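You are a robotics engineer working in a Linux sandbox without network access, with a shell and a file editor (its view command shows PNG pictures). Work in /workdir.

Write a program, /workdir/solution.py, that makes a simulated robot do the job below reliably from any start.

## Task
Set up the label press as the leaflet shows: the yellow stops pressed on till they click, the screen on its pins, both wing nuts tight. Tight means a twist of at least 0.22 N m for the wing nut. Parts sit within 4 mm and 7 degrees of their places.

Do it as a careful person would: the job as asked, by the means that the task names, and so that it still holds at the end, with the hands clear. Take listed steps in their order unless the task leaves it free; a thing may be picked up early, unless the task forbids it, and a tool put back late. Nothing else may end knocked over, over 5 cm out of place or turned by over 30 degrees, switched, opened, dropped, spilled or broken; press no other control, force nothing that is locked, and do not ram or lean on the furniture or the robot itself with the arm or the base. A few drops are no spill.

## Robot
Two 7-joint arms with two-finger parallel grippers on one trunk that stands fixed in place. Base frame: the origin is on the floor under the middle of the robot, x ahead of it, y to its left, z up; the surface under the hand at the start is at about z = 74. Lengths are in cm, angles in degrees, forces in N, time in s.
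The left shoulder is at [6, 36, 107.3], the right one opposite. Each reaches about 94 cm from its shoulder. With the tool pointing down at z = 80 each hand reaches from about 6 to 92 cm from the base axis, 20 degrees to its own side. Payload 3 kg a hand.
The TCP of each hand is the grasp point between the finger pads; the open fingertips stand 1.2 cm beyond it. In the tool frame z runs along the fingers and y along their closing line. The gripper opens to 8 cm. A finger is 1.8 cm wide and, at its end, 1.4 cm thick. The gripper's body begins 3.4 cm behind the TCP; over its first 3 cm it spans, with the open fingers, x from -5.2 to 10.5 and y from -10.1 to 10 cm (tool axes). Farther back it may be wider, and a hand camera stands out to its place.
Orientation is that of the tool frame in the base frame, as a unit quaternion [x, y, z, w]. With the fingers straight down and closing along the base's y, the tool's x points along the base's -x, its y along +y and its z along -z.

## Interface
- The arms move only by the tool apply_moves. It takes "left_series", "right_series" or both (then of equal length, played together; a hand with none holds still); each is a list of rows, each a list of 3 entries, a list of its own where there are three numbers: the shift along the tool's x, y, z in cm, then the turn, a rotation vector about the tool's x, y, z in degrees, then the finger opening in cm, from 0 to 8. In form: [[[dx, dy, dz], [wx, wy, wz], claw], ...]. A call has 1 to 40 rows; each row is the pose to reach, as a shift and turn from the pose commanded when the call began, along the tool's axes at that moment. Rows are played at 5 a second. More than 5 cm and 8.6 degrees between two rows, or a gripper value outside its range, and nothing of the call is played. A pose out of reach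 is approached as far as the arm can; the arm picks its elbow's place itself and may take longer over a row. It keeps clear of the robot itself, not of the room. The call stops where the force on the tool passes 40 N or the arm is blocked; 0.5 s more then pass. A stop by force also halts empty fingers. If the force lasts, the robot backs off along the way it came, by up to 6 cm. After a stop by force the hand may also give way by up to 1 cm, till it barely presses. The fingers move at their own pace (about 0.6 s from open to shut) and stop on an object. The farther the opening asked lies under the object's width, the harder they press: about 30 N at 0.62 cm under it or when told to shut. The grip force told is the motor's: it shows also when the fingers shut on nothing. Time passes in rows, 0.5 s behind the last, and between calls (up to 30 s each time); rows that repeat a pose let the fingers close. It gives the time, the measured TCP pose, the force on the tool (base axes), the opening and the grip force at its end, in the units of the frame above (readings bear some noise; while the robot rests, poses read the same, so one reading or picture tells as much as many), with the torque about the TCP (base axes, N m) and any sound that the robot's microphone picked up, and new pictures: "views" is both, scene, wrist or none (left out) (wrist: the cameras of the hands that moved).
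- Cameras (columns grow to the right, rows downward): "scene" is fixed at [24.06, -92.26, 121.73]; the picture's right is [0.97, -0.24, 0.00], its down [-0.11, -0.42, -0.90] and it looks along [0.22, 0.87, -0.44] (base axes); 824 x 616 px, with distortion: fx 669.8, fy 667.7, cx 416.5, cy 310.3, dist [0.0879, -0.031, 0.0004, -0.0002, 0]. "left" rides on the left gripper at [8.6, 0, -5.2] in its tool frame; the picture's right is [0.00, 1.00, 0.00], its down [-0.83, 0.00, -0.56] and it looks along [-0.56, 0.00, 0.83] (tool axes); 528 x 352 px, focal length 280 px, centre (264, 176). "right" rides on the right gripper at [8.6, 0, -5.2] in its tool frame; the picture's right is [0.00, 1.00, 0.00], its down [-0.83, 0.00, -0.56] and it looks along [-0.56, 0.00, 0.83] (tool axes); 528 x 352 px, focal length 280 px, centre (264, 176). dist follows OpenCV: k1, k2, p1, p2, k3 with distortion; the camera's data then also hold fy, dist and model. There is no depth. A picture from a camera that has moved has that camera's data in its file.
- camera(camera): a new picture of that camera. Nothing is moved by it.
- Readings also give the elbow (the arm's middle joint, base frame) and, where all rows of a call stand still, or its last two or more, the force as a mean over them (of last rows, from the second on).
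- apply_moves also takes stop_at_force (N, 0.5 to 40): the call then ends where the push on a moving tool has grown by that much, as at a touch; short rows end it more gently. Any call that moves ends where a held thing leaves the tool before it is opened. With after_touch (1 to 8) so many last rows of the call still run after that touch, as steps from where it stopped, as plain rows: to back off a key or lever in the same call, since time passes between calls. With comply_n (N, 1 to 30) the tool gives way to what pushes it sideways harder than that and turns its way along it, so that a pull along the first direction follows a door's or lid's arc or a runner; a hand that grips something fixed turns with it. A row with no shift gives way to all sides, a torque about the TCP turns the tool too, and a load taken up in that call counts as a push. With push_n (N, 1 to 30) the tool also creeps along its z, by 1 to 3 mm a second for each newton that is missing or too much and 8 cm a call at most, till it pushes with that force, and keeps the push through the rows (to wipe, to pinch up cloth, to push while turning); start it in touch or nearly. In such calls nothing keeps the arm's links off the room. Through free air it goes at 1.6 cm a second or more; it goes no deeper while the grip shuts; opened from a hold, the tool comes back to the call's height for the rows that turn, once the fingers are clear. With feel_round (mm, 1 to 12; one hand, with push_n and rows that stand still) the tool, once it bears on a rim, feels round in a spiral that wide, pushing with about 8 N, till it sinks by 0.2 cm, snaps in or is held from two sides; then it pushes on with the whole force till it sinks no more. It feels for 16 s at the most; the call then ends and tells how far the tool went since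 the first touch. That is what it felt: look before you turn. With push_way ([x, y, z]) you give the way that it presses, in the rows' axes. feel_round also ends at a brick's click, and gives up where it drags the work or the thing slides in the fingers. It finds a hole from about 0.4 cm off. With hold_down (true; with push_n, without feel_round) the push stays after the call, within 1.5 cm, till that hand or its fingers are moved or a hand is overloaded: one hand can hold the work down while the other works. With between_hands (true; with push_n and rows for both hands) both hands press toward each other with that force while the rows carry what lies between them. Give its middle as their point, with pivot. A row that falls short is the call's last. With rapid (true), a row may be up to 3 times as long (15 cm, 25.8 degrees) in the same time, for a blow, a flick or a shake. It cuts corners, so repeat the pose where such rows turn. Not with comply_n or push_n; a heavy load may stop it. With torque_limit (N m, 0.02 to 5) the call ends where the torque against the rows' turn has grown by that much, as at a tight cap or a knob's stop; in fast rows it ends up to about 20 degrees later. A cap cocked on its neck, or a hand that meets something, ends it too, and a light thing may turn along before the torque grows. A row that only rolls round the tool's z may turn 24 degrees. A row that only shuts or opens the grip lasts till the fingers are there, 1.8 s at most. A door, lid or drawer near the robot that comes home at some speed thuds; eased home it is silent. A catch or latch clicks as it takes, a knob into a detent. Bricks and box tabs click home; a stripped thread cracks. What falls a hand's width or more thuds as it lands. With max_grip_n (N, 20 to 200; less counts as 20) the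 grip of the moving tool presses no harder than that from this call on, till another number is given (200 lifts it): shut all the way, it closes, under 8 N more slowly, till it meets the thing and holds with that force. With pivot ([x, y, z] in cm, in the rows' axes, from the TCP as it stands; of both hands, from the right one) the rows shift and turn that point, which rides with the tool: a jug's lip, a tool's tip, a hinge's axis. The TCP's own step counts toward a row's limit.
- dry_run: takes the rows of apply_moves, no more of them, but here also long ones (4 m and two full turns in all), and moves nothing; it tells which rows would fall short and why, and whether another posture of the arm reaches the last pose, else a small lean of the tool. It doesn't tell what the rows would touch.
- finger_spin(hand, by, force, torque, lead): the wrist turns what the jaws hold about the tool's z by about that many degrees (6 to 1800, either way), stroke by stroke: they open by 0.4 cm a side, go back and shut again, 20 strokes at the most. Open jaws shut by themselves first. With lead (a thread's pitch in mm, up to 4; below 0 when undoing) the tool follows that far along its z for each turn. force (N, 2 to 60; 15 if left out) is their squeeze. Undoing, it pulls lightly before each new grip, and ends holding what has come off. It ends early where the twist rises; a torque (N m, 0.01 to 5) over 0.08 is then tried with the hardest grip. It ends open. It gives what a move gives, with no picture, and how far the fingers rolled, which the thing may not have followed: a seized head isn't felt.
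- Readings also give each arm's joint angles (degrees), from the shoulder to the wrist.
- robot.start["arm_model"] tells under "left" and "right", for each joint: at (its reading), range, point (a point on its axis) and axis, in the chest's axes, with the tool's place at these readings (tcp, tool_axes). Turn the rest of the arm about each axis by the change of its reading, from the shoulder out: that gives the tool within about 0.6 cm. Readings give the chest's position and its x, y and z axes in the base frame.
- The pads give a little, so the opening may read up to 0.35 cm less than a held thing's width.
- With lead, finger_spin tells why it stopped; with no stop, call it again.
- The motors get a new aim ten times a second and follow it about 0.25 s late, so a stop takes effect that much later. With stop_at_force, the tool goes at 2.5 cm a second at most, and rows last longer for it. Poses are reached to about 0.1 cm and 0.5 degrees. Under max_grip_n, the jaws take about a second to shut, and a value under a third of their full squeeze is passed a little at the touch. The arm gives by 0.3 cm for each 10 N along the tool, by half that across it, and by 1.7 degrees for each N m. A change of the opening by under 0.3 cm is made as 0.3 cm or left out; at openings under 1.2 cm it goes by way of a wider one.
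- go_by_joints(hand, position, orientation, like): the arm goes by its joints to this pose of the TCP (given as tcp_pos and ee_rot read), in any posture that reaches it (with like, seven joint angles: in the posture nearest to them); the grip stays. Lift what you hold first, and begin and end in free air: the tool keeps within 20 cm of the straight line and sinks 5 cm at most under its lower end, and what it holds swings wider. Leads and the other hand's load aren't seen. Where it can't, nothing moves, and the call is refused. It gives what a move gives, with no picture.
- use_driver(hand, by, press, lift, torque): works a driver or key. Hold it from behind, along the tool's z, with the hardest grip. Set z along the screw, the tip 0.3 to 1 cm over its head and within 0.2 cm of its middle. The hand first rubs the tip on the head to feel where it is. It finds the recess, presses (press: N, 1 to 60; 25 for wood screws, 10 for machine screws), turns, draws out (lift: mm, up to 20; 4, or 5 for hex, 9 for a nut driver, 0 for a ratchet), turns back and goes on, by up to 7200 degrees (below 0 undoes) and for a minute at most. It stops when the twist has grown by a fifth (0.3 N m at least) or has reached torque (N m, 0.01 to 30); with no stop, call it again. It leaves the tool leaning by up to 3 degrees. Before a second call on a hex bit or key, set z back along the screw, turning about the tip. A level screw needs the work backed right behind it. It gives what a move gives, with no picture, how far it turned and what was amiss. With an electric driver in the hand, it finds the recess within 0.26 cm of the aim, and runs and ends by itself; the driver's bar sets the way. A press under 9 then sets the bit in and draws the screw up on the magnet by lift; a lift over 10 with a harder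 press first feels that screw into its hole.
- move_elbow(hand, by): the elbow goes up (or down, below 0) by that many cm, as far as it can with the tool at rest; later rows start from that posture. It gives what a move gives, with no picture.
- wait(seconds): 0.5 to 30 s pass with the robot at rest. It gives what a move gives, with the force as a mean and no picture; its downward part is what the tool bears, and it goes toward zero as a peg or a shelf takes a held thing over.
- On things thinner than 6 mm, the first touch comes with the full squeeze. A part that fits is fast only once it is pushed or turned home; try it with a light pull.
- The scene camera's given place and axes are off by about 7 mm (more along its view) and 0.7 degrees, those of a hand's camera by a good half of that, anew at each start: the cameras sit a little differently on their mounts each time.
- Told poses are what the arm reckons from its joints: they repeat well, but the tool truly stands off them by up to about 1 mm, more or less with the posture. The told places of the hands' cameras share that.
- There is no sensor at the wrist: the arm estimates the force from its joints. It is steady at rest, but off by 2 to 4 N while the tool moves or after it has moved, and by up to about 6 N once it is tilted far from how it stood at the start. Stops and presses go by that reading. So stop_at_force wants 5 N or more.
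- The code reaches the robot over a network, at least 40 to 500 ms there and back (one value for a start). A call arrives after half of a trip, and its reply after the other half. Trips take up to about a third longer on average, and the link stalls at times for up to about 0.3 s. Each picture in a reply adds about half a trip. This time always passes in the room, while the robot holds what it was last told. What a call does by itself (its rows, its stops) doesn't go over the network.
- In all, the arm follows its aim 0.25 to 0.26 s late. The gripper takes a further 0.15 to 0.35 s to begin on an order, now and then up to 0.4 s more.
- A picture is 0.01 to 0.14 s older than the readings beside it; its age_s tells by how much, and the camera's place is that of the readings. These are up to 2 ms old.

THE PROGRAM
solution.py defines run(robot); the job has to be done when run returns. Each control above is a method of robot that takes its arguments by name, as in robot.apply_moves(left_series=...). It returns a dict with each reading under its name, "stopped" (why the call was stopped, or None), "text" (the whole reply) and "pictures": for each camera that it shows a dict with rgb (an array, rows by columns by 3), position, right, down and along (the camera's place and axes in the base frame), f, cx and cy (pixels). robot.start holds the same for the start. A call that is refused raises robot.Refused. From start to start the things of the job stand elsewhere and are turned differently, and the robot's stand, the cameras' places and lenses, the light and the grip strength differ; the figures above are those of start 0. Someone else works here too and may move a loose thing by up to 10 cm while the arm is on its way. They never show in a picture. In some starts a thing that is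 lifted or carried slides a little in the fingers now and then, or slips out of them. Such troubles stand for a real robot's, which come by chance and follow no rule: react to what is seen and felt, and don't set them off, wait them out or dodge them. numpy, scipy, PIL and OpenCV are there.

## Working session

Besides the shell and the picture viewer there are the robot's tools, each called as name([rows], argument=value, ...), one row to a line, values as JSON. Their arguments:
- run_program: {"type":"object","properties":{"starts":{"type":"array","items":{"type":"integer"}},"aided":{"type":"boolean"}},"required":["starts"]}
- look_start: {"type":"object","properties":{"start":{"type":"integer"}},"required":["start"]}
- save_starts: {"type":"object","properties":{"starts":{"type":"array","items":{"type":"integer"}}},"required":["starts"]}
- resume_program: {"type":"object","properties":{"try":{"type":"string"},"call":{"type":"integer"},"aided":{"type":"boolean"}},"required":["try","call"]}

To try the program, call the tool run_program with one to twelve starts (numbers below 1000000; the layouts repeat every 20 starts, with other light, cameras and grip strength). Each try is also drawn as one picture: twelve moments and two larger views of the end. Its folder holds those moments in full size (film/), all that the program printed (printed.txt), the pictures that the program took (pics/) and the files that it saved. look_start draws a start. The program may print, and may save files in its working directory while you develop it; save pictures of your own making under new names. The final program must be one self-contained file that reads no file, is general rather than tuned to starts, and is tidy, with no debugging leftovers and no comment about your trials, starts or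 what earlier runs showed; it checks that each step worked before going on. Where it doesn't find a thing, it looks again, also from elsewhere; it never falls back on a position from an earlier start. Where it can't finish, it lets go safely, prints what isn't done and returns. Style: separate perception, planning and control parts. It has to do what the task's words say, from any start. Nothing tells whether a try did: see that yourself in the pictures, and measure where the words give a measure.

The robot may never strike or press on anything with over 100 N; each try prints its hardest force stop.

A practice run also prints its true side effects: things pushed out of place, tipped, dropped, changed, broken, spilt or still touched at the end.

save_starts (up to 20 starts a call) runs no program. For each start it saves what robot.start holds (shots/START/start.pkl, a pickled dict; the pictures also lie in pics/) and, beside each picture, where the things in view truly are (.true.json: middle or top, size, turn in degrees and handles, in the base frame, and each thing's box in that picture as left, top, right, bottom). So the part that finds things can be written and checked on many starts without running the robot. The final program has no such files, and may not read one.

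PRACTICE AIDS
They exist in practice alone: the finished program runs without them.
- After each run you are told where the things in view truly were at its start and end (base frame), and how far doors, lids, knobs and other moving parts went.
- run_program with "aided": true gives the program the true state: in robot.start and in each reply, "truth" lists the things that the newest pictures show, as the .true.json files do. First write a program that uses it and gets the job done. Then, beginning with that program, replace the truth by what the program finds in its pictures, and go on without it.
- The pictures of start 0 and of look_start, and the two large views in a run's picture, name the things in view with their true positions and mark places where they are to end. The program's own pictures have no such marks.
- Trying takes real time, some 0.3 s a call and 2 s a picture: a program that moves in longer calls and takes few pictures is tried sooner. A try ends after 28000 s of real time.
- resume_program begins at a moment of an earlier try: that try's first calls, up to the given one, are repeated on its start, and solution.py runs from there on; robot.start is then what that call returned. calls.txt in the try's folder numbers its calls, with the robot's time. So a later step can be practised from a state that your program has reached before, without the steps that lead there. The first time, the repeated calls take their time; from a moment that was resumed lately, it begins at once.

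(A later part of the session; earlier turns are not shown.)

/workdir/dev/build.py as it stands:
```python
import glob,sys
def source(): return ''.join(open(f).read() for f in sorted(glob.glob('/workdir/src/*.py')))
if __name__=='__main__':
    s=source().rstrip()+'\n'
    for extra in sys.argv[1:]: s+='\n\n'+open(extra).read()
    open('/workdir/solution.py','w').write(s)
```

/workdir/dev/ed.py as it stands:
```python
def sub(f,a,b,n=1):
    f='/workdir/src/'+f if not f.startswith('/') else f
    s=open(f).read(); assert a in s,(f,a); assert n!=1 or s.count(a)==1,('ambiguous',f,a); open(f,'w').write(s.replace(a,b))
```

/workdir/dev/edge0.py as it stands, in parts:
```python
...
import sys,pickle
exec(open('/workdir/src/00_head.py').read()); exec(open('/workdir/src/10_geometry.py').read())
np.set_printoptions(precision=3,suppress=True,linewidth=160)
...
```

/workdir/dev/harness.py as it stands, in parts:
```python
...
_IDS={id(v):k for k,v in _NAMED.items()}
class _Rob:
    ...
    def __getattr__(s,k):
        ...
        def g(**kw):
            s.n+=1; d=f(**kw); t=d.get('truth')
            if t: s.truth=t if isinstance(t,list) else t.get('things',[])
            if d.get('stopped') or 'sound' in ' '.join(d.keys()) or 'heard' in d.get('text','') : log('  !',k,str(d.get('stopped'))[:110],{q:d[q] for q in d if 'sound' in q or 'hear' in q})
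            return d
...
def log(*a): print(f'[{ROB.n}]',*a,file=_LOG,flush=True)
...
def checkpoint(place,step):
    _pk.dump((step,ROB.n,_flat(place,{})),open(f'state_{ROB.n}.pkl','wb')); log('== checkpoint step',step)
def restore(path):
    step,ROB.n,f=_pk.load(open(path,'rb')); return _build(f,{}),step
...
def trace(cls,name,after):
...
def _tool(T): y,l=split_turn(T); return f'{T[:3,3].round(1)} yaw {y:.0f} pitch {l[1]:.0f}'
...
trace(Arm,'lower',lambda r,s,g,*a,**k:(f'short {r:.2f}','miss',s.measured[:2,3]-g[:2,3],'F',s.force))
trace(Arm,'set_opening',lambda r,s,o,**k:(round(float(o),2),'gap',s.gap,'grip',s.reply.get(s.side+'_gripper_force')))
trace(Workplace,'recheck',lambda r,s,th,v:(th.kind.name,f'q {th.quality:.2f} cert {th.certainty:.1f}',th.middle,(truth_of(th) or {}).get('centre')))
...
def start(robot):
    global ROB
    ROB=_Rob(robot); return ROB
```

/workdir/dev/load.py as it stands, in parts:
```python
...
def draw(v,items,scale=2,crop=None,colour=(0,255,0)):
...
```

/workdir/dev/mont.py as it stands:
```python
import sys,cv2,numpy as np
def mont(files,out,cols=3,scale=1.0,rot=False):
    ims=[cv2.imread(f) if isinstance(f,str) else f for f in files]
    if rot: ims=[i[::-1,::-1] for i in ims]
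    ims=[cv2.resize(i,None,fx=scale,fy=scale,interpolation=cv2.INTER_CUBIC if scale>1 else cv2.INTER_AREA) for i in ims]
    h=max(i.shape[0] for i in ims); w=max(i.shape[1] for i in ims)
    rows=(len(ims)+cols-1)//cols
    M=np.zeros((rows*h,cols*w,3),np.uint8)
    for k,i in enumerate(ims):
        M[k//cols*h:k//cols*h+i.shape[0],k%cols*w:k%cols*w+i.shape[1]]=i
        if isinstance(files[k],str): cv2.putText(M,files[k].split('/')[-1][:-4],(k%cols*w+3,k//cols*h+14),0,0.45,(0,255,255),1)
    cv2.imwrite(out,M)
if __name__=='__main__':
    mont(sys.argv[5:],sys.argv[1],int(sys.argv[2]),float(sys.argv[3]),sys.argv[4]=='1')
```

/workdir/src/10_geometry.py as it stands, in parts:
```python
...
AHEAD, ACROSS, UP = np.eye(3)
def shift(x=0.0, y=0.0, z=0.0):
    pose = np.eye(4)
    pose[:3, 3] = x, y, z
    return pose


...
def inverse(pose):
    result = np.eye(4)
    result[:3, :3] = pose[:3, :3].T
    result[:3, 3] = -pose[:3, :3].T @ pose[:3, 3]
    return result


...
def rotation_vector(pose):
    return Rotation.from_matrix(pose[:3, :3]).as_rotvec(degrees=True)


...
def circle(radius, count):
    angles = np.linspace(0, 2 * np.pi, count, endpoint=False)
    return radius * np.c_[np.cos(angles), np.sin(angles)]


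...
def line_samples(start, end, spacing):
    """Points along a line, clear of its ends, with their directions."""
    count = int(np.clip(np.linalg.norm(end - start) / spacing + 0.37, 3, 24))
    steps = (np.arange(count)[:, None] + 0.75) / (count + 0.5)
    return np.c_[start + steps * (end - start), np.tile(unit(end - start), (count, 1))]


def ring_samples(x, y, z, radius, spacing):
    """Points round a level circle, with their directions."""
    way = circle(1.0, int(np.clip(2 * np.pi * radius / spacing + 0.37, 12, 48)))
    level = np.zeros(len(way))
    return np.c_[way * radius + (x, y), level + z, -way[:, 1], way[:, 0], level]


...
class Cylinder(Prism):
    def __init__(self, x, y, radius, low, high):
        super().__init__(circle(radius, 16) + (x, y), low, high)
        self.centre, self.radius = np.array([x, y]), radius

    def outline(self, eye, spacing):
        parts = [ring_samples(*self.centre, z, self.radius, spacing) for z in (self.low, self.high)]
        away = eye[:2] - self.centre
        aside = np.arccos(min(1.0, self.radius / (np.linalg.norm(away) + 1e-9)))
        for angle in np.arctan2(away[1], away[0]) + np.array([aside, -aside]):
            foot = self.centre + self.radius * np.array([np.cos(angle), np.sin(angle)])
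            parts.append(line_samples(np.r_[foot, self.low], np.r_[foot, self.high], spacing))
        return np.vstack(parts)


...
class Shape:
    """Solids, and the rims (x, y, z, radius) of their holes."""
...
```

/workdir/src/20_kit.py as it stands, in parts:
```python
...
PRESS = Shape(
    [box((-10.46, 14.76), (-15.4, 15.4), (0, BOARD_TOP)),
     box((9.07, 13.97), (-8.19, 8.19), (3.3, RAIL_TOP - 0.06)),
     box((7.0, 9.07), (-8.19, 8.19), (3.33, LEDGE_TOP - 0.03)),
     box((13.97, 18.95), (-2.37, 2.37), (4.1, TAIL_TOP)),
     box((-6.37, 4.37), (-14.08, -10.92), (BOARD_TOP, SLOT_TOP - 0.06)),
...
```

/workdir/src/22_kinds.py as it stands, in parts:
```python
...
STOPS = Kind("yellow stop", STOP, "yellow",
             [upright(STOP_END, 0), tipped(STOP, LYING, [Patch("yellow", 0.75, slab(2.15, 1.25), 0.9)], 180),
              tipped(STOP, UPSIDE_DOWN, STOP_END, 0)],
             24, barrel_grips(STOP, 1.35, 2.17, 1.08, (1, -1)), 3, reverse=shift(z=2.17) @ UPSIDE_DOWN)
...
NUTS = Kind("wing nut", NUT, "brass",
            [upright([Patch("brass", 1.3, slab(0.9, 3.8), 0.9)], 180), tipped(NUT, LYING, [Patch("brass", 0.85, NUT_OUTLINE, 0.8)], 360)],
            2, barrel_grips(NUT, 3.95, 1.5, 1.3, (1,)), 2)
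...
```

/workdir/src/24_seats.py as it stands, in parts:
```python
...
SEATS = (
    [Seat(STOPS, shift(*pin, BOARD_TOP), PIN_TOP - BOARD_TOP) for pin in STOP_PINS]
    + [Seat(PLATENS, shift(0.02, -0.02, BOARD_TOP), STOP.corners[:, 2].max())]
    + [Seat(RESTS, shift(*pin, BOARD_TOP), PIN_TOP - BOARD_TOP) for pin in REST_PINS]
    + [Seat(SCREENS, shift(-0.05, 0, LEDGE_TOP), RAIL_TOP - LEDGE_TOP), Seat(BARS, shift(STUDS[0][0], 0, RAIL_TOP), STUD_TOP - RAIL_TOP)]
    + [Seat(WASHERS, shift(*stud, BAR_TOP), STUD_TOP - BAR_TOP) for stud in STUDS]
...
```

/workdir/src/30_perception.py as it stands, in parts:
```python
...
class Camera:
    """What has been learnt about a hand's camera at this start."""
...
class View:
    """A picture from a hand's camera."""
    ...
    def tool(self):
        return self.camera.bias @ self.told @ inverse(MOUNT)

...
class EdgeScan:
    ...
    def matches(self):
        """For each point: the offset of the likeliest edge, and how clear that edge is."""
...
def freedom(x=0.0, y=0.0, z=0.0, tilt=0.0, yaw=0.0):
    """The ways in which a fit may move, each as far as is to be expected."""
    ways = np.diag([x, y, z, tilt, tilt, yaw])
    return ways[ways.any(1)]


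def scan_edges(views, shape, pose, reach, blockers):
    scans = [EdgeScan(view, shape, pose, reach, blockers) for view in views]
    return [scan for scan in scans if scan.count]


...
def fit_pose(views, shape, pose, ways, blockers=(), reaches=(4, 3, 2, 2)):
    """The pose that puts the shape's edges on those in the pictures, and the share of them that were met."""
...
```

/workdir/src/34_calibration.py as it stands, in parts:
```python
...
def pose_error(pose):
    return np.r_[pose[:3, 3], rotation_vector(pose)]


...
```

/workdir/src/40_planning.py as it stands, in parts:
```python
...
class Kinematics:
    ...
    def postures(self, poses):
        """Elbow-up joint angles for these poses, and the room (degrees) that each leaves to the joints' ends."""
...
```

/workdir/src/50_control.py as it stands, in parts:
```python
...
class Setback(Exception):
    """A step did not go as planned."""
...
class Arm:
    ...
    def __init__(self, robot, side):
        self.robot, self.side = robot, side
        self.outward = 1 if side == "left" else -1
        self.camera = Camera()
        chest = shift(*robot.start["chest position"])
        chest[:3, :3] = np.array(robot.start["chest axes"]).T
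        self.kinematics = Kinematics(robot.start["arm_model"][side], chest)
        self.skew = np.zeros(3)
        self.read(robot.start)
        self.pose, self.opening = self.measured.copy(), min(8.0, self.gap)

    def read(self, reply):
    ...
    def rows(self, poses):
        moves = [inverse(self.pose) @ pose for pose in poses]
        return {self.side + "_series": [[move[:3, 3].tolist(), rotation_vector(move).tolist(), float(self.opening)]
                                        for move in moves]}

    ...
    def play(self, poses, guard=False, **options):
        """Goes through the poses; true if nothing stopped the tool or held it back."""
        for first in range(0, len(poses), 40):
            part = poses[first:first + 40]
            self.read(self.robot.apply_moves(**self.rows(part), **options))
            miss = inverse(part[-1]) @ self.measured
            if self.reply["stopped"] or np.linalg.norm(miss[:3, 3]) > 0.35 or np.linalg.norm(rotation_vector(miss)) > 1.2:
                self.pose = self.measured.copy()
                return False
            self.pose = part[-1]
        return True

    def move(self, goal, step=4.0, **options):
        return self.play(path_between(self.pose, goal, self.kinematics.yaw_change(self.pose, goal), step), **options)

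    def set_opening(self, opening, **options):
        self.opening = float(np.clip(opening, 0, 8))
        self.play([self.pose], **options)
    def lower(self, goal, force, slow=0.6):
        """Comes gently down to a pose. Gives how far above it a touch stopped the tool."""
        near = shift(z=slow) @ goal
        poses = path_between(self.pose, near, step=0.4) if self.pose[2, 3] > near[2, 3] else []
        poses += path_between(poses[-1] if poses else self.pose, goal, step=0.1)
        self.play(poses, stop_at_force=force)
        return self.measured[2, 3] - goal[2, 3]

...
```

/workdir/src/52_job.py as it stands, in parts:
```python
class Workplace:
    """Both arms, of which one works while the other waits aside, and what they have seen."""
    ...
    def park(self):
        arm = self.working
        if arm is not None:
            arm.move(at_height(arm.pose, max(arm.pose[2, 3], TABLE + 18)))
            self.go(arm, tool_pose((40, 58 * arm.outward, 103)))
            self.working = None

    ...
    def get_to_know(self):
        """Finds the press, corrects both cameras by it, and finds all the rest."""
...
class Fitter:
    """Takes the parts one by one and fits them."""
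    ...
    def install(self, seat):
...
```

```bash
cd /workdir && cat >> dev/harness.py <<'E'
trace(Arm,'play',lambda r,s,poses,*a,**k:None if r or 'stop_at_force' in k else (s.side,'FELL SHORT at',_tool(s.measured),'goal',_tool(poses[-1]),len(poses),'joints',s.joints.round(),s.kinematics.postures([s.measured])[0][0].round(),s.reply['text'].split('elbow')[-1][:200].replace('\n',' ')))
E
cat > dev/x_run.py <<'E'
def _finish(self,load,seat,tool,short):
    arm=load.arm
    if seat.kind is STOPS:
        arm.play([arm.pose]*12,push_n=25); log('push',arm.measured[2,3]-tool[2,3],arm.force,arm.reply['text'][-400:], list(arm.reply)); arm.pose=arm.measured.copy()
Fitter.finish=_finish
def run(robot):
    robot=start(robot)
    if _os.path.exists('/workdir/dev/resume.txt'): place,first=restore(open('/workdir/dev/resume.txt').read().strip())
    else: place=Workplace(robot); place.get_to_know(); first=0
    f=Fitter(place)
    for i,seat in list(enumerate(SEATS[:10]))[first:]:
        checkpoint(place,i)
        try: f.install(seat)
        except Setback as e: log('FAILED',e); break
    place.park()
E
echo /workdir/runs/013_start6/state_58.pkl > dev/resume.txt; python3 dev/build.py dev/harness.py dev/x_run.py
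```

```text
(no output)
```

resume_program(try="013_start6", call=58, aided=true)

```text
start 6: the program ran to its end; ended at 163 s after 14 calls; force stops 0; side effects: none; picture: runs/014_start6/film.png
truly, at the start (base frame, cm): white platen middle [79.9, 53.8, 75.0], turned -79.0 degrees; rubber screen rest middle [63.7, -13.1, 75.1], turned 111.0 degrees; rubber screen rest middle [48.4, -34.0, 75.1], turned 174.0 degrees; printing screen middle [63.6, 36.0, 75.0], turned -13.0 degrees; clamp bar middle [72.2, -20.9, 75.5], turned -79.0 degrees; thick washer middle [72.8, -32.1, 75.3], turned -79.0 degrees; counterweight middle [43.0, 17.0, 74.6], turned 141.0 degrees; thick washer middle [73.8, -37.4, 75.3], turned -79.0 degrees; counterweight middle [49.1, 30.4, 74.6], turned -104.0 degrees; squeegee middle [58.6, -44.2, 77.0], turned 36.0 degrees; ink pot middle [44.7, 43.4, 76.8], turned 168.0 degrees; yellow lay stop middle [52.6, -18.6, 74.7], turned 14.0 degrees; yellow lay stop middle [47.2, -15.1, 74.7], turned 16.0 degrees; yellow lay stop middle [55.1, -13.6, 74.7], turned 45.0 degrees; wing nut middle [62.9, -19.6, 74.7], turned 97.0 degrees; wing nut middle [48.1, -38.0, 74.7], turned 1.0 degrees
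truly, at the end (base frame, cm): white platen middle [79.9, 53.8, 75.0], turned -79.0 degrees; rubber screen rest middle [63.7, -13.1, 75.1], turned 111.0 degrees; rubber screen rest middle [48.4, -34.0, 75.1], turned 174.0 degrees; printing screen middle [63.6, 36.0, 75.0], turned -13.0 degrees; clamp bar middle [72.2, -20.9, 75.5], turned -79.0 degrees; thick washer middle [72.8, -32.1, 75.3], turned -79.0 degrees; counterweight middle [43.0, 17.0, 74.6], turned 141.0 degrees; thick washer middle [73.8, -37.4, 75.3], turned -79.0 degrees; counterweight middle [49.1, 30.4, 74.6], turned -104.0 degrees; squeegee middle [58.6, -44.2, 77.0], turned 36.0 degrees; ink pot middle [44.7, 43.4, 76.8], turned 168.0 degrees; yellow lay stop middle [52.6, -18.6, 74.7], turned 14.0 degrees; yellow lay stop middle [47.2, -15.1, 74.7], turned 16.0 degrees; yellow lay stop middle [56.2, -18.7, 74.7], turned 37.0 degrees; wing nut middle [62.9, -19.6, 74.7], turned 97.0 degrees; wing nut middle [48.1, -38.0, 74.7], turned 1.0 degrees
```

```bash
cd /workdir && cat $(ls -d runs/* | tail -1)/dev.txt
```

```text
[58] == checkpoint step 0
[60] recheck yellow stop q 0.82 cert 2.3 [ 55.06 -13.57  74.67] [55.1, -13.6, 74.7]
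[60] plan yellow stop left [ 55.1 -13.6  75.3] yaw -45 pitch 0 c1 -> [ 46.9 -22.9  75.3] yaw -0 pitch 0 c0 
[62] recheck SETBACK the yellow stop is not where it was
[62] take SETBACK the yellow stop is not where it was
[68] recheck yellow stop q 0.85 cert 2.5 [ 47.17 -15.09  74.67] [47.2, -15.1, 74.7]
[68] plan yellow stop right [ 47.4 -15.8  75.6] yaw -75 pitch 52 c3 -> [ 46.5 -15.7  75.9] yaw 60 pitch -33 c3 
[70] play left FELL SHORT at [ 39.8  58.  102.6] yaw 0 pitch -0 goal [ 40.  58. 103.] yaw -0 pitch -0 32 joints [-16. -23. -18. 149.  -8.  54. -27.] [-33. -22.  -0. 149.   1.  53. -34.] : [3.4, -33.3, 139.7] left joints allow a turn about the tool's z of: [220.0, -160.0] chest position: [0.01, 0.01, 107.31] chest axes: [[1.0, 0.0, 0.0], [0.0, 1.0, 0.0], [0.0, 0.0, 1.0]]
[70] take SETBACK the left arm did not get through
[70] FAILED the left arm did not get through
```

```bash
cd /workdir && python3 - <<'E'
exec(open('/workdir/dev/ed.py').read())
sub('50_control.py','''            self.read(self.robot.apply_moves(**self.rows(part), **options))
            miss = inverse(part[-1]) @ self.measured
            if self.reply["stopped"] or np.linalg.norm(miss[:3, 3]) > 0.35 or np.linalg.norm(rotation_vector(miss)) > 1.2:
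                self.pose = self.measured.copy()
                return False
            self.pose = part[-1]
        return True
''','''            self.read(self.robot.apply_moves(**self.rows(part), **options))
            self.pose, self.stopped = part[-1], self.reply["stopped"]
            if not self.stopped and not self.arrived():
                self.read(self.robot.wait(seconds=0.5))
            if self.stopped or not self.arrived():
                self.pose = self.measured.copy()
                return False
        return True

    def arrived(self):
        miss = pose_error(inverse(self.pose) @ self.measured)
        return np.linalg.norm(miss[:3]) < 0.3 and np.linalg.norm(miss[3:]) < 1.2
''')
sub('50_control.py','''        self.skew = np.zeros(3)
''','''        self.skew, self.stopped = np.zeros(3), None
''')
E
python3 dev/build.py dev/harness.py dev/x_run.py
```

```text
(no output)
```

resume_program(try="013_start6", call=58, aided=true)

```text
start 6: the program ran to its end; ended at 502 s after 178 calls; force stops 1, the hardest at 40 N; side effects: none; picture: runs/015_start6/film.png
truly, at the start (base frame, cm): white platen middle [79.9, 53.8, 75.0], turned -79.0 degrees; rubber screen rest middle [63.7, -13.1, 75.1], turned 111.0 degrees; rubber screen rest middle [48.4, -34.0, 75.1], turned 174.0 degrees; printing screen middle [63.6, 36.0, 75.0], turned -13.0 degrees; clamp bar middle [72.2, -20.9, 75.5], turned -79.0 degrees; thick washer middle [72.8, -32.1, 75.3], turned -79.0 degrees; counterweight middle [43.0, 17.0, 74.6], turned 141.0 degrees; thick washer middle [73.8, -37.4, 75.3], turned -79.0 degrees; counterweight middle [49.1, 30.4, 74.6], turned -104.0 degrees; squeegee middle [58.6, -44.2, 77.0], turned 36.0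 degrees; ink pot middle [44.7, 43.4, 76.8], turned 168.0 degrees; yellow lay stop middle [52.6, -18.6, 74.7], turned 14.0 degrees; yellow lay stop middle [47.2, -15.1, 74.7], turned 16.0 degrees; yellow lay stop middle [55.1, -13.6, 74.7], turned 45.0 degrees; wing nut middle [62.9, -19.6, 74.7], turned 97.0 degrees; wing nut middle [48.1, -38.0, 74.7], turned 1.0 degrees
truly, at the end (base frame, cm): white platen middle [57.0, 7.0, 76.5], turned -90.0 degrees; rubber screen rest middle [49.0, 2.0, 76.6], turned 71.0 degrees; rubber screen rest middle [49.0, 12.0, 76.6], turned 101.0 degrees; printing screen middle [63.6, 36.0, 75.0], turned -13.0 degrees; clamp bar middle [72.2, -20.9, 75.5], turned -79.0 degrees; thick washer middle [72.8, -32.1, 75.3], turned -79.0 degrees; counterweight middle [43.0, 17.0, 74.6], turned 141.0 degrees; thick washer middle [73.8, -37.4, 75.3], turned -79.0 degrees; counterweight middle [49.1, 30.4, 74.6], turned -104.0 degrees; squeegee middle [58.6, -44.2, 77.0], turned 36.0 degrees; ink pot middle [44.7, 43.4, 76.8], turned 168.0 degrees; yellow lay stop middle [54.0, 10.7, 76.6], turned 164.0 degrees; yellow lay stop middle [60.0, 10.7, 76.6], turned 102.0 degrees; yellow lay stop middle [51.7, 7.0, 76.6], turned -178.0 degrees; wing nut middle [62.9, -19.6, 74.7], turned 97.0 degrees; wing nut middle [48.1, -38.0, 74.7], turned 1.0 degrees
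```

```bash
cd /workdir && cut -c1-420 $(ls -d runs/* | tail -1)/dev.txt | head -70
```

```text
[58] == checkpoint step 0
[60] recheck yellow stop q 0.80 cert 2.3 [ 55.08 -13.59  74.67] [55.1, -13.6, 74.7]
[60] plan yellow stop left [ 55.1 -13.6  75.3] yaw -45 pitch 0 c1 -> [ 46.9 -22.9  75.3] yaw -0 pitch 0 c0 
[62] recheck SETBACK the yellow stop is not where it was
[62] take SETBACK the yellow stop is not where it was
[68] recheck yellow stop q 0.86 cert 2.5 [ 47.18 -15.12  74.67] [47.2, -15.1, 74.7]
[68] plan yellow stop right [ 47.4 -15.8  75.6] yaw -74 pitch 52 c3 -> [ 46.5 -15.7  75.9] yaw 60 pitch -33 c3 
[72] recheck yellow stop q 0.91 cert 2.5 [ 47.14 -15.01  74.67] [47.2, -15.1, 74.7]
[75] lower short -0.05 miss [ 0.02 -0.05] F [ 4.3 -0.1  2. ]
[76] set_opening 0.0 gap 1.31 grip 36.2
[77] take in hand off nominal [] [ 0.01 -0.01  0.  ]
[80]   ! apply_moves stopped in row 11 (right hand): the force on the tool changed by as much as was asked; the commanded pose now  {}
[80] lower short 0.11 miss [-0.  -0.1] F [1.2 0.2 0.6]
[81] set_opening 2.95 gap 3.01 grip 0.1
[82] plan yellow stop right [ 46.8 -15.2  75.9] yaw -0 pitch 0 c0 -> [59.9 10.8 77.4] yaw -45 pitch 0 c1 FINAL
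[84] recheck yellow stop q 0.84 cert 4.8 [ 46.7  -15.27  75.09] [46.9, -15.3, 75.1]
[87] lower short 0.04 miss [0. 0.] F [1.1 0.8 2.2]
[88] set_opening 0.0 gap 1.28 grip 35.7
[89] take in hand off nominal [] [-0.09  0.02  0.03]
[95]   ! apply_moves stopped in row 6 (right hand): the force on the tool changed by as much as was asked; the commanded pose now l {}
[95] lower short 0.95 miss [ 0.09 -0.02] F [ 1.3  0.3 -2. ]
[96]   ! apply_moves stopped in row 12 (right hand): the force on the tool passed its limit at 40 N (the readings are from after th {'heard': 'snap'}
[96] play right FELL SHORT at [59.9 10.8 77.3] yaw -45 pitch 0 goal [59.9 10.8 78.4] yaw -45 pitch -0 12 joints [ 28.  54.  16.  83. -18.  46.  96.] [41. 52.  0. 84. -0. 44. 86.] : [31.58, -19.81, 119.49] right joints allow a turn about the tool's z of: [50.0, -320.0] chest position: [0.01, 0.01, 107.31] chest axes: [[1.0, 0.0, 0.0], [0.0, 1.0, 0.0], [0.0, 0.0, 1.0]] heard: sn
[96] push -0.11137839428792518 [2.2 0.7 0.2]  [31.58, -19.81, 119.49]
right joints allow a turn about the tool's z of: [50.0, -320.0]
chest position: [0.01, 0.01, 107.31]
chest axes: [[1.0, 0.0, 0.0], [0.0, 1.0, 0.0], [0.0, 0.0, 1.0]]
heard: snap
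stops so far: 1, the hardest at 40 N
stopped in row 12 (right hand): the force on the tool passed its limit at 40 N (the readings are from after the stop); the commanded pose is now the measured one ['stopped', 'text', 't', 'left_tcp_pos', 'left_ee_rot', 'left_ft_force', 'left_mean force', 'left_ft_torque', 'left_finger_gap', 'left_gripper_force', 'left_joint angles', 'left_elbow', 'right_tcp_pos', 'right_ee_rot', 'right_ft_force', 'right_mean force', '
[97] set_opening 2.95 gap 2.98 grip 0.0
[98] == checkpoint step 1
[100] recheck yellow stop q 0.76 cert 1.1 [ 52.57 -18.59  74.67] [52.6, -18.6, 74.7]
[100] plan yellow stop right [ 52.6 -18.6  75.3] yaw 14 pitch 0 c3 -> [ 48.9 -14.9  75.3] yaw -30 pitch 0 c3 
[102] recheck yellow stop q 0.92 cert 1.1 [ 52.55 -18.57  74.67] [52.6, -18.6, 74.7]
[105] lower short -0.03 miss [ 0.08 -0.04] F [1.4 0.4 2.1]
[106] set_opening 0.0 gap 2.08 grip 36.1
[107] take in hand off nominal [] [ 0.1   0.   -0.01]
[109]   ! apply_moves stopped in row 11 (right hand): the force on the tool changed by as much as was asked; the commanded pose now  {}
[109] lower short 0.12 miss [ 0.01 -0.  ] F [ 1.7 -0.5  1.3]
[110] set_opening 3.77 gap 3.78 grip 0.0
[111] plan yellow stop right [ 48.5 -15.5  75.6] yaw 60 pitch -32 c3 -> [ 49.2 -15.8  75.9] yaw -75 pitch 53 c3 
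[113] recheck yellow stop q 0.80 cert 3.2 [ 48.98 -14.76  74.68] [49.0, -15.0, 74.7]
[116] lower short 0.02 miss [ 0.02 -0.02] F [2.3 1.1 1.3]
[117] set_opening 0.0 gap 1.28 grip 35.8
[118] take in hand off nominal [] [ 0.14 -0.   -0.06]
[121]   ! apply_moves stopped in row 10 (right hand): the force on the tool changed by as much as was asked; the commanded pose now  {}
[121] lower short 0.12 miss [ 0.02 -0.03] F [4.5 1.2 1.9]
[122] set_opening 2.95 gap 2.98 grip 0.0
[123] plan yellow stop right [ 49.  -15.1  75.9] yaw -1 pitch -0 c0 -> [53.9 10.8 77.4] yaw -30 pitch 0 c1 FINAL
[125] recheck yellow stop q 0.78 cert 5.7 [ 48.76 -15.01  75.09] [48.9, -15.0, 75.1]
[128] lower short 0.01 miss [ 0.07 -0.01] F [2.5 0.8 1.2]
[129] set_opening 0.0 gap 1.31 grip 35.8
[130] take in hand off nominal [] [-0.09  0.    0.02]
[136]   ! apply_moves stopped in row 5 (right hand): the force on the tool changed by as much as was asked; the commanded pose now l {}
[136] lower short 0.98 miss [0.02 0.02] F [ 0.7  0.5 -1.8]
[137]   ! apply_moves None {'heard': 'snap'}
[138] play right FELL SHORT at [53.9 10.8 77.3] yaw -30 pitch -0 goal [53.9 10.8 78.4] yaw -30 pitch -0 12 joints [ 33.  46.  13.  97. -15.  38.  83.] [44. 45. -0. 97. -0. 37. 74.] : [28.99, -19.1, 123.2] chest position: [-0.04, -0.02, 107.31] chest axes: [[1.0, 0.0, 0.0006], [0.0, 1.0, 0.0003], [-0.0006, -0.0003, 1.0]] stops so far: 1, the hardest at 40 N
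[138] push -0.10913379544523139 [-4.2 -9.1 25.6] ce: [-4.2, -9.1, 25.6]
right_mean force: [-4.38, -9.07, 25.49]
right_ft_torque: [-0.28, 0.09, 0.1]
right_finger_gap: 1.31
right_gripper_force: 36.3
right_joint angles: [32.6, 46.5, 12.7, 96.8, -15.0, 38.3, 83.3]
right_elbow: [28.99, -19.1, 123.2]
chest position: [-0.04, -0.02, 107.31]
chest axes: [[1.0, 0.0, 0.0006], [0.0, 1.0, 0.0003], [-0.0006, -0.0003, 1.0]]
stops so far: 1, the hardest at 40 N ['stopped', 'text', 't', 'left_tcp_pos', 'left_ee_rot', 'left_ft_force', 'left_mean force', 'left_ft_torque', 'left_finger_gap', 'left_gripper_force', 'left_joint angles', 'left_elbow', 'right_tcp_pos', 'right_ee_rot', 'right_ft_force', 'right_mean force', 'right_ft_torque', 'right_finger_gap', 'right_gripper_force', 'right_joint angles', 'right_elbow', 'chest position', 'chest ax
[139] set_opening 2.95 gap 2.91 grip 0.0
[141] play right FELL SHORT at [53.8 10.8 79.2] yaw -30 pitch 0 goal [53.9 10.8 80.3] yaw -30 pitch -0 6 joints [ 32.  44.  13.  98. -14.  40.  83.] [44. 43. -0. 98. -0. 39. 74.] : [28.5, -19.51, 124.31] chest position: [0.01, 0.01, 107.31] chest axes: [[1.0, 0.0, 0.0], [0.0, 1.0, 0.0], [0.0, 0.0, 1.0]] stops so far: 1, the hardest at 40 N
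```

```bash
cd /workdir && grep '^\[' runs/015_start6/dev.txt | sed -n '62,200p' | grep -v "set_opening\|commanded pose now" | cut -c1-200
```

```text
[150] take in hand off nominal [] [-0.05 -0.03 -0.03]
[152] lower short 0.12 miss [-0.01 -0.05] F [0.  1.  1.5]
[154] plan yellow stop right [ 47.3 -24.3  75.6] yaw 59 pitch 52 c3 -> [ 50.5 -17.7  75.9] yaw 60 pitch -33 c3 
[156] recheck yellow stop q 0.93 cert 4.3 [ 46.35 -24.82  74.68] [46.4, -24.9, 74.7]
[159] lower short 0.03 miss [-0.03 -0.01] F [2.4 3.7 1.9]
[161] take in hand off nominal [] [-0.08  0.02  0.02]
[163] lower short 0.10 miss [0.03 0.04] F [3.7 0.1 1.1]
[165] plan yellow stop right [ 50.9 -17.   75.9] yaw -0 pitch 0 c0 -> [51.6  7.1 77.4] yaw -0 pitch 0 c1 FINAL
[167] recheck yellow stop q 0.76 cert 6.8 [ 50.77 -16.94  75.09] [51.0, -17.0, 75.1]
[170] lower short 0.00 miss [ 0.02 -0.09] F [1.6 0.3 1.3]
[172] take in hand off nominal [] [-0.17  0.02  0.03]
[178] lower short 0.10 miss [-0.   -0.03] F [5.1 1.7 1.1]
[179]   ! apply_moves None {'heard': 'snap'}
[179] push -0.10086350423438262 [-1.4 -4.3 24.9] [-0.25, 0.14, 0.05]
[182] play right FELL SHORT at [51.4  7.  79.2] yaw 0 pitch 0 goal [51.5  7.  80.4] yaw 0 pitch -0 6 joints [ 11.  44.  34. 107. -38.  40.  67.] [ 44.  37.  -0. 109.  -0.  34.  44.] : [31.61, -26.39, 
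[182] == checkpoint step 3
[182] plan platen left [79.8 53.8 75.9] yaw 11 pitch 0 c0 -> [56.9  7.1 77.4] yaw -0 pitch 0 c1 FINAL
[186] recheck platen q 1.00 cert 0.0 [79.85 53.81 75.  ] [79.9, 53.8, 75.0]
[189] lower short 0.01 miss [0.   0.06] F [ 0.2 -0.8 -0.7]
[191] take in hand off nominal [] [-0.01  0.02  0.02]
[197] lower short -0.04 miss [ 0.   -0.03] F [ 0.8 -2.5  1.6]
[199] == checkpoint step 4
[199] plan rubber rest right [ 48.4 -33.9  76. ] yaw 75 pitch 0 c4 -> [48.9 12.1 77.5] yaw -0 pitch 0 c0 FINAL
[203] recheck rubber rest q 0.83 cert 0.0 [ 48.34 -33.98  75.14] [48.4, -34.0, 75.1]
[206] lower short 0.07 miss [ 0.06 -0.08] F [1.8 0.  1.5]
[208] take in hand off nominal [] [-0.16  0.07  0.08]
[214] lower short 0.04 miss [0.04 0.03] F [ 2.3 -0.6  2.5]
[216] == checkpoint step 5
[216] plan rubber rest right [ 63.7 -13.   76. ] yaw 45 pitch 0 c0 -> [48.9  2.1 77.5] yaw -0 pitch 0 c0 FINAL
[218] recheck rubber rest q 0.81 cert 0.0 [ 63.64 -13.06  75.14] [63.7, -13.1, 75.1]
[221] lower short 0.04 miss [0.05 0.01] F [ 2.3  0.7 -0.7]
[223] take in hand off nominal [] [-0.02  0.08  0.07]
[229] lower short -0.08 miss [0.06 0.04] F [2.5 0.2 0.5]
[231] == checkpoint step 6
[231] plan screen left [57.2 37.5 75.9] yaw 77 pitch 0 c1 -> [56.9 13.6 79.7] yaw -0 pitch 0 c0 FINAL
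[234] play right FELL SHORT at [ 40.3 -58.  103. ] yaw 0 pitch 0 goal [ 40. -58. 103.] yaw -0 pitch -0 28 joints [ -4. -24. -28. 147. -14.  56. -22.] [-33. -21.   0. 148.  -0.  54. -33.] : [-0.61, -39
[234] take SETBACK the right arm did not get through
[234] FAILED the right arm did not get through
```

```bash
cd /workdir && cat >> dev/harness.py <<'E'
_FITS=[]
def _keep(r,views,shape,pose,ways,blockers=(),*a,**k):
    if _KEEP[0]: _FITS.append((ROB.n,_IDS[id(shape)],[(v.picture,v.opening,v.camera.correction,v.camera.bias,[(_IDS[id(s)],p) for s,p in v.load]) for v in views],pose,r,[(_IDS[id(s)],p) for s,p in blockers]))
_KEEP=[0]
trace(None,'fit_pose',_keep)
def keep_fits(cls,name):
    f=getattr(cls,name)
    def g(*a,**k):
        _KEEP[0]+=1
        try: return f(*a,**k)
        finally:
            _KEEP[0]-=1
            if not _KEEP[0]:
                with open('fits.pkl','ab') as o:
                    for x in _FITS: _pk.dump(x,o)
                _FITS.clear()
    setattr(cls,name,g)
keep_fits(Fitter,'take'); keep_fits(Fitter,'mount')
E
cat >> dev/load.py <<'E'
def fits(run):
    out=[]; f=open(glob.glob(f'/workdir/runs/{run}*/fits.pkl')[0],'rb')
    while True:
        try: n,sh,vs,p0,(p,q),bl=pickle.load(f)
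        except EOFError: return out
        views=[]
        for pic_,op,c,b,ld in vs:
            cam=Camera(); cam.correction,cam.bias=c,b; v=View(pic_,cam,op); v.load=[(globals()[s],T) for s,T in ld]; views.append(v)
        out.append(dict(n=n,name=sh,shape=globals()[sh],views=views,start=p0,pose=p,q=q,blockers=[(globals()[s],T) for s,T in bl]))
E
python3 - <<'E'
exec(open('/workdir/dev/ed.py').read())
sub('50_control.py','np.linalg.norm(miss[:3]) < 0.3 and np.linalg.norm(miss[3:]) < 1.2','np.linalg.norm(miss[:3]) < 0.7 and np.linalg.norm(miss[3:]) < 2.5')
sub('/workdir/dev/harness.py',"""if d.get('stopped') or 'sound' in ' '.join(d.keys()) or 'heard' in d.get('text','') : log('  !',k,str(d.get('stopped'))[:110],{q:d[q] for q in d if 'sound' in q or 'hear' in q})""","""if d.get('stopped') and 'as much as was asked' not in d['stopped'] or d.get('heard'): log('  !',k,str(d.get('stopped'))[:130],d.get('heard',''))""")
sub('/workdir/dev/harness.py',""",s.reply['text'].split('elbow')[-1][:200].replace('\\n',' ')))""","))")
sub('/workdir/dev/harness.py',"trace(Arm,'set_opening',lambda r,s,o,**k:(","trace(Arm,'set_opening',lambda r,s,o,**k:None if o>0 else (")
E
cat > dev/x_run.py <<'E'
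def _finish(self,load,seat,tool,short):
    arm=load.arm
    if seat.kind is STOPS:
        arm.lower(shift(z=-1.2)@tool,26,3)
    if seat.kind is NUTS:
        raise Setback('nut')
Fitter.finish=_finish
def run(robot):
    robot=start(robot)
    if _os.path.exists('/workdir/dev/resume.txt'): place,first=restore(open('/workdir/dev/resume.txt').read().strip())
    else: place=Workplace(robot); place.get_to_know(); first=0
    f=Fitter(place)
    for i,seat in list(enumerate(SEATS[:11]))[first:]:
        checkpoint(place,i)
        try: f.install(seat)
        except Setback as e: log('FAILED',e); break
    checkpoint(place,i)
E
python3 dev/build.py dev/harness.py dev/x_run.py
```

```text
(no output)
```

resume_program(try="013_start6", call=58, aided=true)

```text
start 6: the program ran to its end; ended at 579 s after 216 calls; force stops 0; side effects: none; picture: runs/016_start6/film.png
truly, at the start (base frame, cm): white platen middle [79.9, 53.8, 75.0], turned -79.0 degrees; rubber screen rest middle [63.7, -13.1, 75.1], turned 111.0 degrees; rubber screen rest middle [48.4, -34.0, 75.1], turned 174.0 degrees; printing screen middle [63.6, 36.0, 75.0], turned -13.0 degrees; clamp bar middle [72.2, -20.9, 75.5], turned -79.0 degrees; thick washer middle [72.8, -32.1, 75.3], turned -79.0 degrees; counterweight middle [43.0, 17.0, 74.6], turned 141.0 degrees; thick washer middle [73.8, -37.4, 75.3], turned -79.0 degrees; counterweight middle [49.1, 30.4, 74.6], turned -104.0 degrees; squeegee middle [58.6, -44.2, 77.0], turned 36.0 degrees; ink pot middle [44.7, 43.4, 76.8], turned 168.0 degrees; yellow lay stop middle [52.6, -18.6, 74.7], turned 14.0 degrees; yellow lay stop middle [47.2, -15.1, 74.7], turned 16.0 degrees; yellow lay stop middle [55.1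, -13.6, 74.7], turned 45.0 degrees; wing nut middle [62.9, -19.6, 74.7], turned 97.0 degrees; wing nut middle [48.1, -38.0, 74.7], turned 1.0 degrees
truly, at the end (base frame, cm): white platen middle [57.0, 7.0, 76.5], turned -90.0 degrees; rubber screen rest middle [49.0, 2.0, 76.6], turned 54.0 degrees; rubber screen rest middle [47.6, 10.7, 76.5], turned 126.0 degrees; printing screen middle [56.9, 7.1, 78.8], turned -90.0 degrees; clamp bar middle [67.0, 7.0, 80.1], turned 90.0 degrees; thick washer middle [74.1, -31.1, 74.5], turned -33.0 degrees; counterweight middle [43.0, 17.0, 74.6], turned 141.0 degrees; thick washer middle [73.8, -37.4, 75.3], turned -79.0 degrees; counterweight middle [49.1, 30.4, 74.6], turned -104.0 degrees; squeegee middle [58.6, -44.2, 77.0], turned 36.0 degrees; ink pot middle [44.7, 43.4, 76.8], turned 168.0 degrees; wing nut middle [62.9, -19.6, 74.7], turned 97.0 degrees; wing nut middle [48.1, -38.0, 74.7], turned 1.0 degrees; ribbed rest middle [73.2, -26.3, 74.6], turned -79.0 degrees; slotted block middle [57.5, -31.5, 75.5], turned -90.0 degrees; blue-lidded ink tub middle [98.5, -32.0, 79.2], turned -102.0 degrees
```

```bash
cd /workdir && grep -v "set_opening\|recheck" $(ls -d runs/* | tail -1)/dev.txt | cut -c1-160 | awk '/step 6/{p=1} p||/lower|!/' | tail -75
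```

```text
[75] lower short 0.00 miss [ 0.01 -0.03] F [ 5.1 -0.2  2.7]
[80] lower short 0.10 miss [ 0.07 -0.06] F [0.5 1.2 4.3]
[87] lower short -0.07 miss [-0.02  0.04] F [0.2 0.1 2.2]
[95] lower short 0.89 miss [ 0.05 -0.05] F [ 0.  -0.3  0.4]
[96] lower short 2.04 miss [ 0.04 -0.03] F [ 0.  -1.1  0.5]
[105] lower short 0.00 miss [-0.   -0.01] F [1.4 0.6 1.6]
[109] lower short 0.07 miss [-0.09 -0.01] F [1.6 0.1 0.9]
[118] lower short 0.00 miss [-0.    0.04] F [2.6 0.5 2.9]
[123] lower short 0.05 miss [-0.   -0.01] F [4.1 1.3 0.6]
[130] lower short 0.06 miss [0.06 0.06] F [1.  0.  0.6]
[138] lower short 1.01 miss [-0.04  0.1 ] F [1.  0.2 0.9]
[139]   ! apply_moves None snap
[140] lower short 1.05 miss [0.07 0.  ] F [-2.8 -3.9 20.7]
[150] lower short 0.11 miss [0.04 0.01] F [ 2.1 -0.1  0.4]
[154] lower short 0.03 miss [-0.03  0.09] F [ 1.2  0.3 -0.4]
[161] lower short 0.01 miss [-0.01  0.06] F [2.7 2.  1.5]
[165] lower short 0.11 miss [-0.02  0.02] F [3.  1.  0.1]
[172] lower short -0.03 miss [-0.02  0.01] F [1.6 0.  1.9]
[180] lower short 0.07 miss [0.02 0.02] F [2.2 2.4 2.4]
[181]   ! apply_moves None snap
[182] lower short 1.14 miss [0.03 0.01] F [-3.1 -4.  25.1]
[192] lower short 0.07 miss [-0.   -0.02] F [-0.1 -1.1  0.1]
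[200] lower short 0.06 miss [0.   0.02] F [ 0.8  1.  -1. ]
[209] lower short -0.01 miss [ 0.08 -0.06] F [3.1 0.2 1.5]
[217] lower short 0.90 miss [-0.06 -0.06] F [1.7 0.3 0.7]
[224] lower short -0.11 miss [-0.   -0.02] F [1.3 0.5 0.8]
[232] lower short 0.89 miss [0.05 0.03] F [1.8 0.3 2. ]
[234] == checkpoint step 6
[234] plan screen left [57.2 37.5 75.9] yaw 77 pitch 0 c1 -> [56.9 13.6 79.7] yaw -0 pitch 0 c0 FINAL
[241] lower short -0.06 miss [0.03 0.05] F [ 0.2 -0.2  0.5]
[243] take in hand off nominal [] [ 0.04 -0.   -0.03]
[249] lower short 1.98 miss [0.05 0.04] F [ 0.7 -0.4 -1.8]
[251] == checkpoint step 7
[251] plan clamp bar right [ 72.  -20.8  76.5] yaw -79 pitch 0 c0 -> [66.9  7.1 81.1] yaw 90 pitch 0 c0 FINAL
[258] lower short 0.02 miss [-0.05 -0.03] F [3.  1.4 0. ]
[260] take in hand off nominal [] [-0.02 -0.    0.05]
[266] lower short -0.01 miss [0.04 0.01] F [ 1.5 -1.1 -0.7]
[268] == checkpoint step 8
[268] plan washer right [ 72.7 -32.   76.4] yaw -30 pitch 0 c0 -> [66.9 12.1 81.6] yaw -0 pitch 0 c0 FINAL
[273] lower short 0.02 miss [-0.01  0.02] F [ 1.1 -0.8  1.9]
[274] take SETBACK the fingers missed the washer
[274] FAILED the fingers missed the washer
[274] == checkpoint step 8
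```

```bash
cd /workdir && cat > /tmp/f1.py <<'E'
exec(open('/workdir/dev/load.py').read())
F=fits('016'); ims=[]
for f in F:
    if f['n'] in (86,89,93,208,211,215,272): 
        print(f['n'],f['name'],len(f['views']),f['pose'][:3,3],round(f['q'],2))
        if f['name']=='PRESS':
            v=f['views'][-1]; im=draw(v,[(PRESS,f['pose'])]+v.load,2); ims.append(im[0:400,330:730])
        else: 
            for v in f['views']: ims.append(draw(v,[(f['shape'],f['pose'])],4,400))
mont(ims[-10:],'/tmp/a.png',5,0.85)
E
python3 /tmp/f1.py
```

```text
86 STOP 2 [ 46.828 -15.21   73.943] 0.82
89 STOP 1 [ 47.025 -15.175  73.943] 0.57
93 PRESS 2 [56.919  7.06  73.998] 0.87
208 REST 2 [ 48.367 -33.899  73.88 ] 0.81
211 REST 1 [ 48.418 -33.83   73.88 ] 0.45
215 PRESS 2 [56.914  7.067 73.988] 0.86
272 WASHER 2 [ 72.668 -32.06   75.28 ] 0.88
```

View /tmp/a.png

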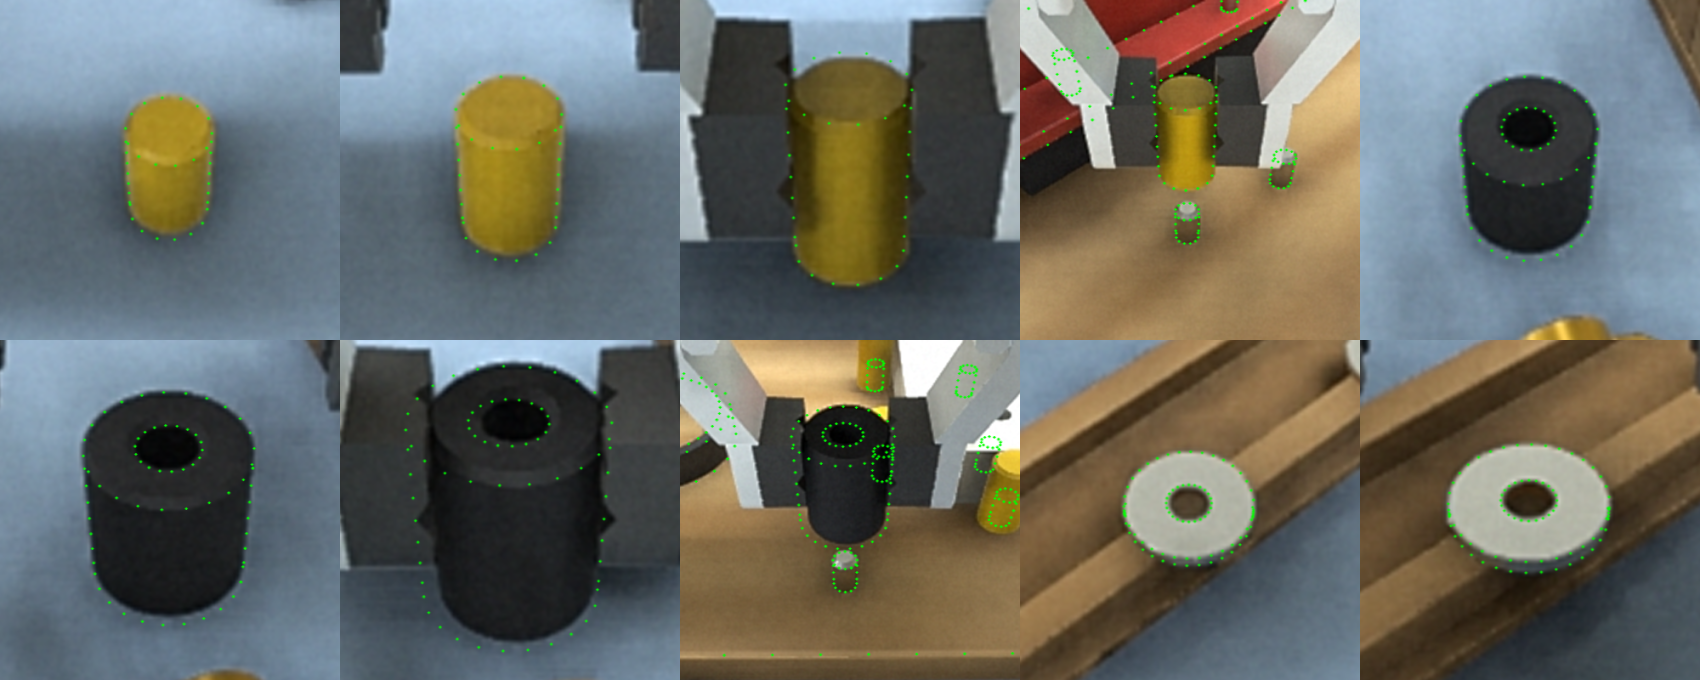

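```bash
cd /workdir && python3 - <<'E'
exec(open('/workdir/dev/ed.py').read())
sub('10_geometry.py','''    def __init__(self, x, y, radius, low, high):
        super().__init__(circle(radius, 16) + (x, y), low, high)
        self.centre, self.radius = np.array([x, y]), radius

    def outline(self, eye, spacing):
        parts = [ring_samples(*self.centre, z, self.radius, spacing) for z in (self.low, self.high)]
''','''    """Upright, with its lower and upper rims bevelled."""

    def __init__(self, x, y, radius, low, high, bevels=(0.0, 0.0)):
        super().__init__(circle(radius, 16) + (x, y), low, high)
        self.centre, self.radius = np.array([x, y]), radius
        self.wall = low + bevels[0], high - bevels[1]
        self.rings = [(z, radius) for z in self.wall]
        sides, offsets = self.normals[:16], self.offsets[:16]
        for bevel, end, way in zip(bevels, (low, high), (-1, 1)):
            if bevel:
                self.rings.append((end, radius - bevel))
                self.normals = np.vstack([self.normals, (sides + way * UP) / np.sqrt(2)])
                self.offsets = np.r_[self.offsets, (offsets + way * end - bevel) / np.sqrt(2)]

    def outline(self, eye, spacing):
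        parts = [ring_samples(*self.centre, z, radius, spacing) for z, radius in self.rings]
''')
sub('10_geometry.py','line_samples(np.r_[foot, self.low], np.r_[foot, self.high], spacing)','line_samples(np.r_[foot, self.wall[0]], np.r_[foot, self.wall[1]], spacing)')
E
cat > /tmp/f2.py <<'E'
exec(open('/workdir/dev/load.py').read())
from scipy.optimize import minimize
F=fits('016')
def merit(views,shape,pose,bl):
    sc=scan_edges(views,shape,pose,2,bl); mid=lambda s:s.across[:,len(s.offsets)//2]
    return np.mean(np.concatenate([np.sqrt(mid(s)) for s in sc]))
def resid(views,shape,pose,bl):
    sc=scan_edges(views,shape,pose,3,bl); o,c=np.hstack([s.matches() for s in sc]); return (c*np.minimum(np.abs(o),1.2)).sum()/c.sum()
for name,mk,x0 in (('STOP',lambda p:Shape([Cylinder(0,0,p[0],0,p[1],(p[2],p[3]))],[(0,0,0,0.36)],0.15),[0.69,2.2,0.1,0.1]),('REST',lambda p:Shape([Cylinder(0,0,p[0],0,p[1],(p[2],p[3]))],[(0,0,p[1],0.43)],0.2),[1.09,2.3,0.15,0.15])):
    G=[f for f in F if f['name']==name and len(f['views'])==2]
    def cost(p,show=False):
        sh=mk(p); out=[]
        for f in G:
            T,q=fit_pose(f['views'],sh,f['pose'],freedom(.3,.3,.15,yaw=5*(abs(f['pose'][2,2])<.5)),[],(3,2,2)); out.append(resid(f['views'],sh,T,[]))
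            if show: print('  ',f['n'],T[:3,3],round(q,2),round(out[-1],2))
        return np.mean(out)
    p=np.array(x0); best=cost(p); print(name,len(G),best)
    for st in (0.04,0.02,0.02,0.01):
        for i in range(4):
            for d in (st,-st):
                q=p.copy(); q[i]+=d; c=cost(q)
                if c<best: p,best=q,c; break
    print(p,best); cost(p,True)
E
python3 /tmp/f2.py
```

```text
STOP 8 0.4511519847073484
[0.68 2.15 0.01 0.11] 0.3729743118452377
   74 [ 46.858 -14.005  74.503] 0.86 0.34
   86 [ 46.951 -15.211  73.948] 0.85 0.38
   104 [ 52.277 -17.503  74.704] 0.84 0.39
   117 [ 49.336 -13.976  74.709] 0.88 0.38
   129 [ 49.006 -15.069  73.977] 0.82 0.43
   149 [ 55.542 -17.921  74.55 ] 0.92 0.32
   160 [ 46.258 -25.857  74.603] 0.87 0.36
   171 [ 50.884 -16.925  73.966] 0.79 0.39
REST 2 0.5197781161649273
[1.1  2.38 0.06 0.24] 0.4149789698446809
   208 [ 48.387 -33.817  73.924] 0.67 0.38
   223 [ 63.747 -12.941  73.915] 0.65 0.45
```

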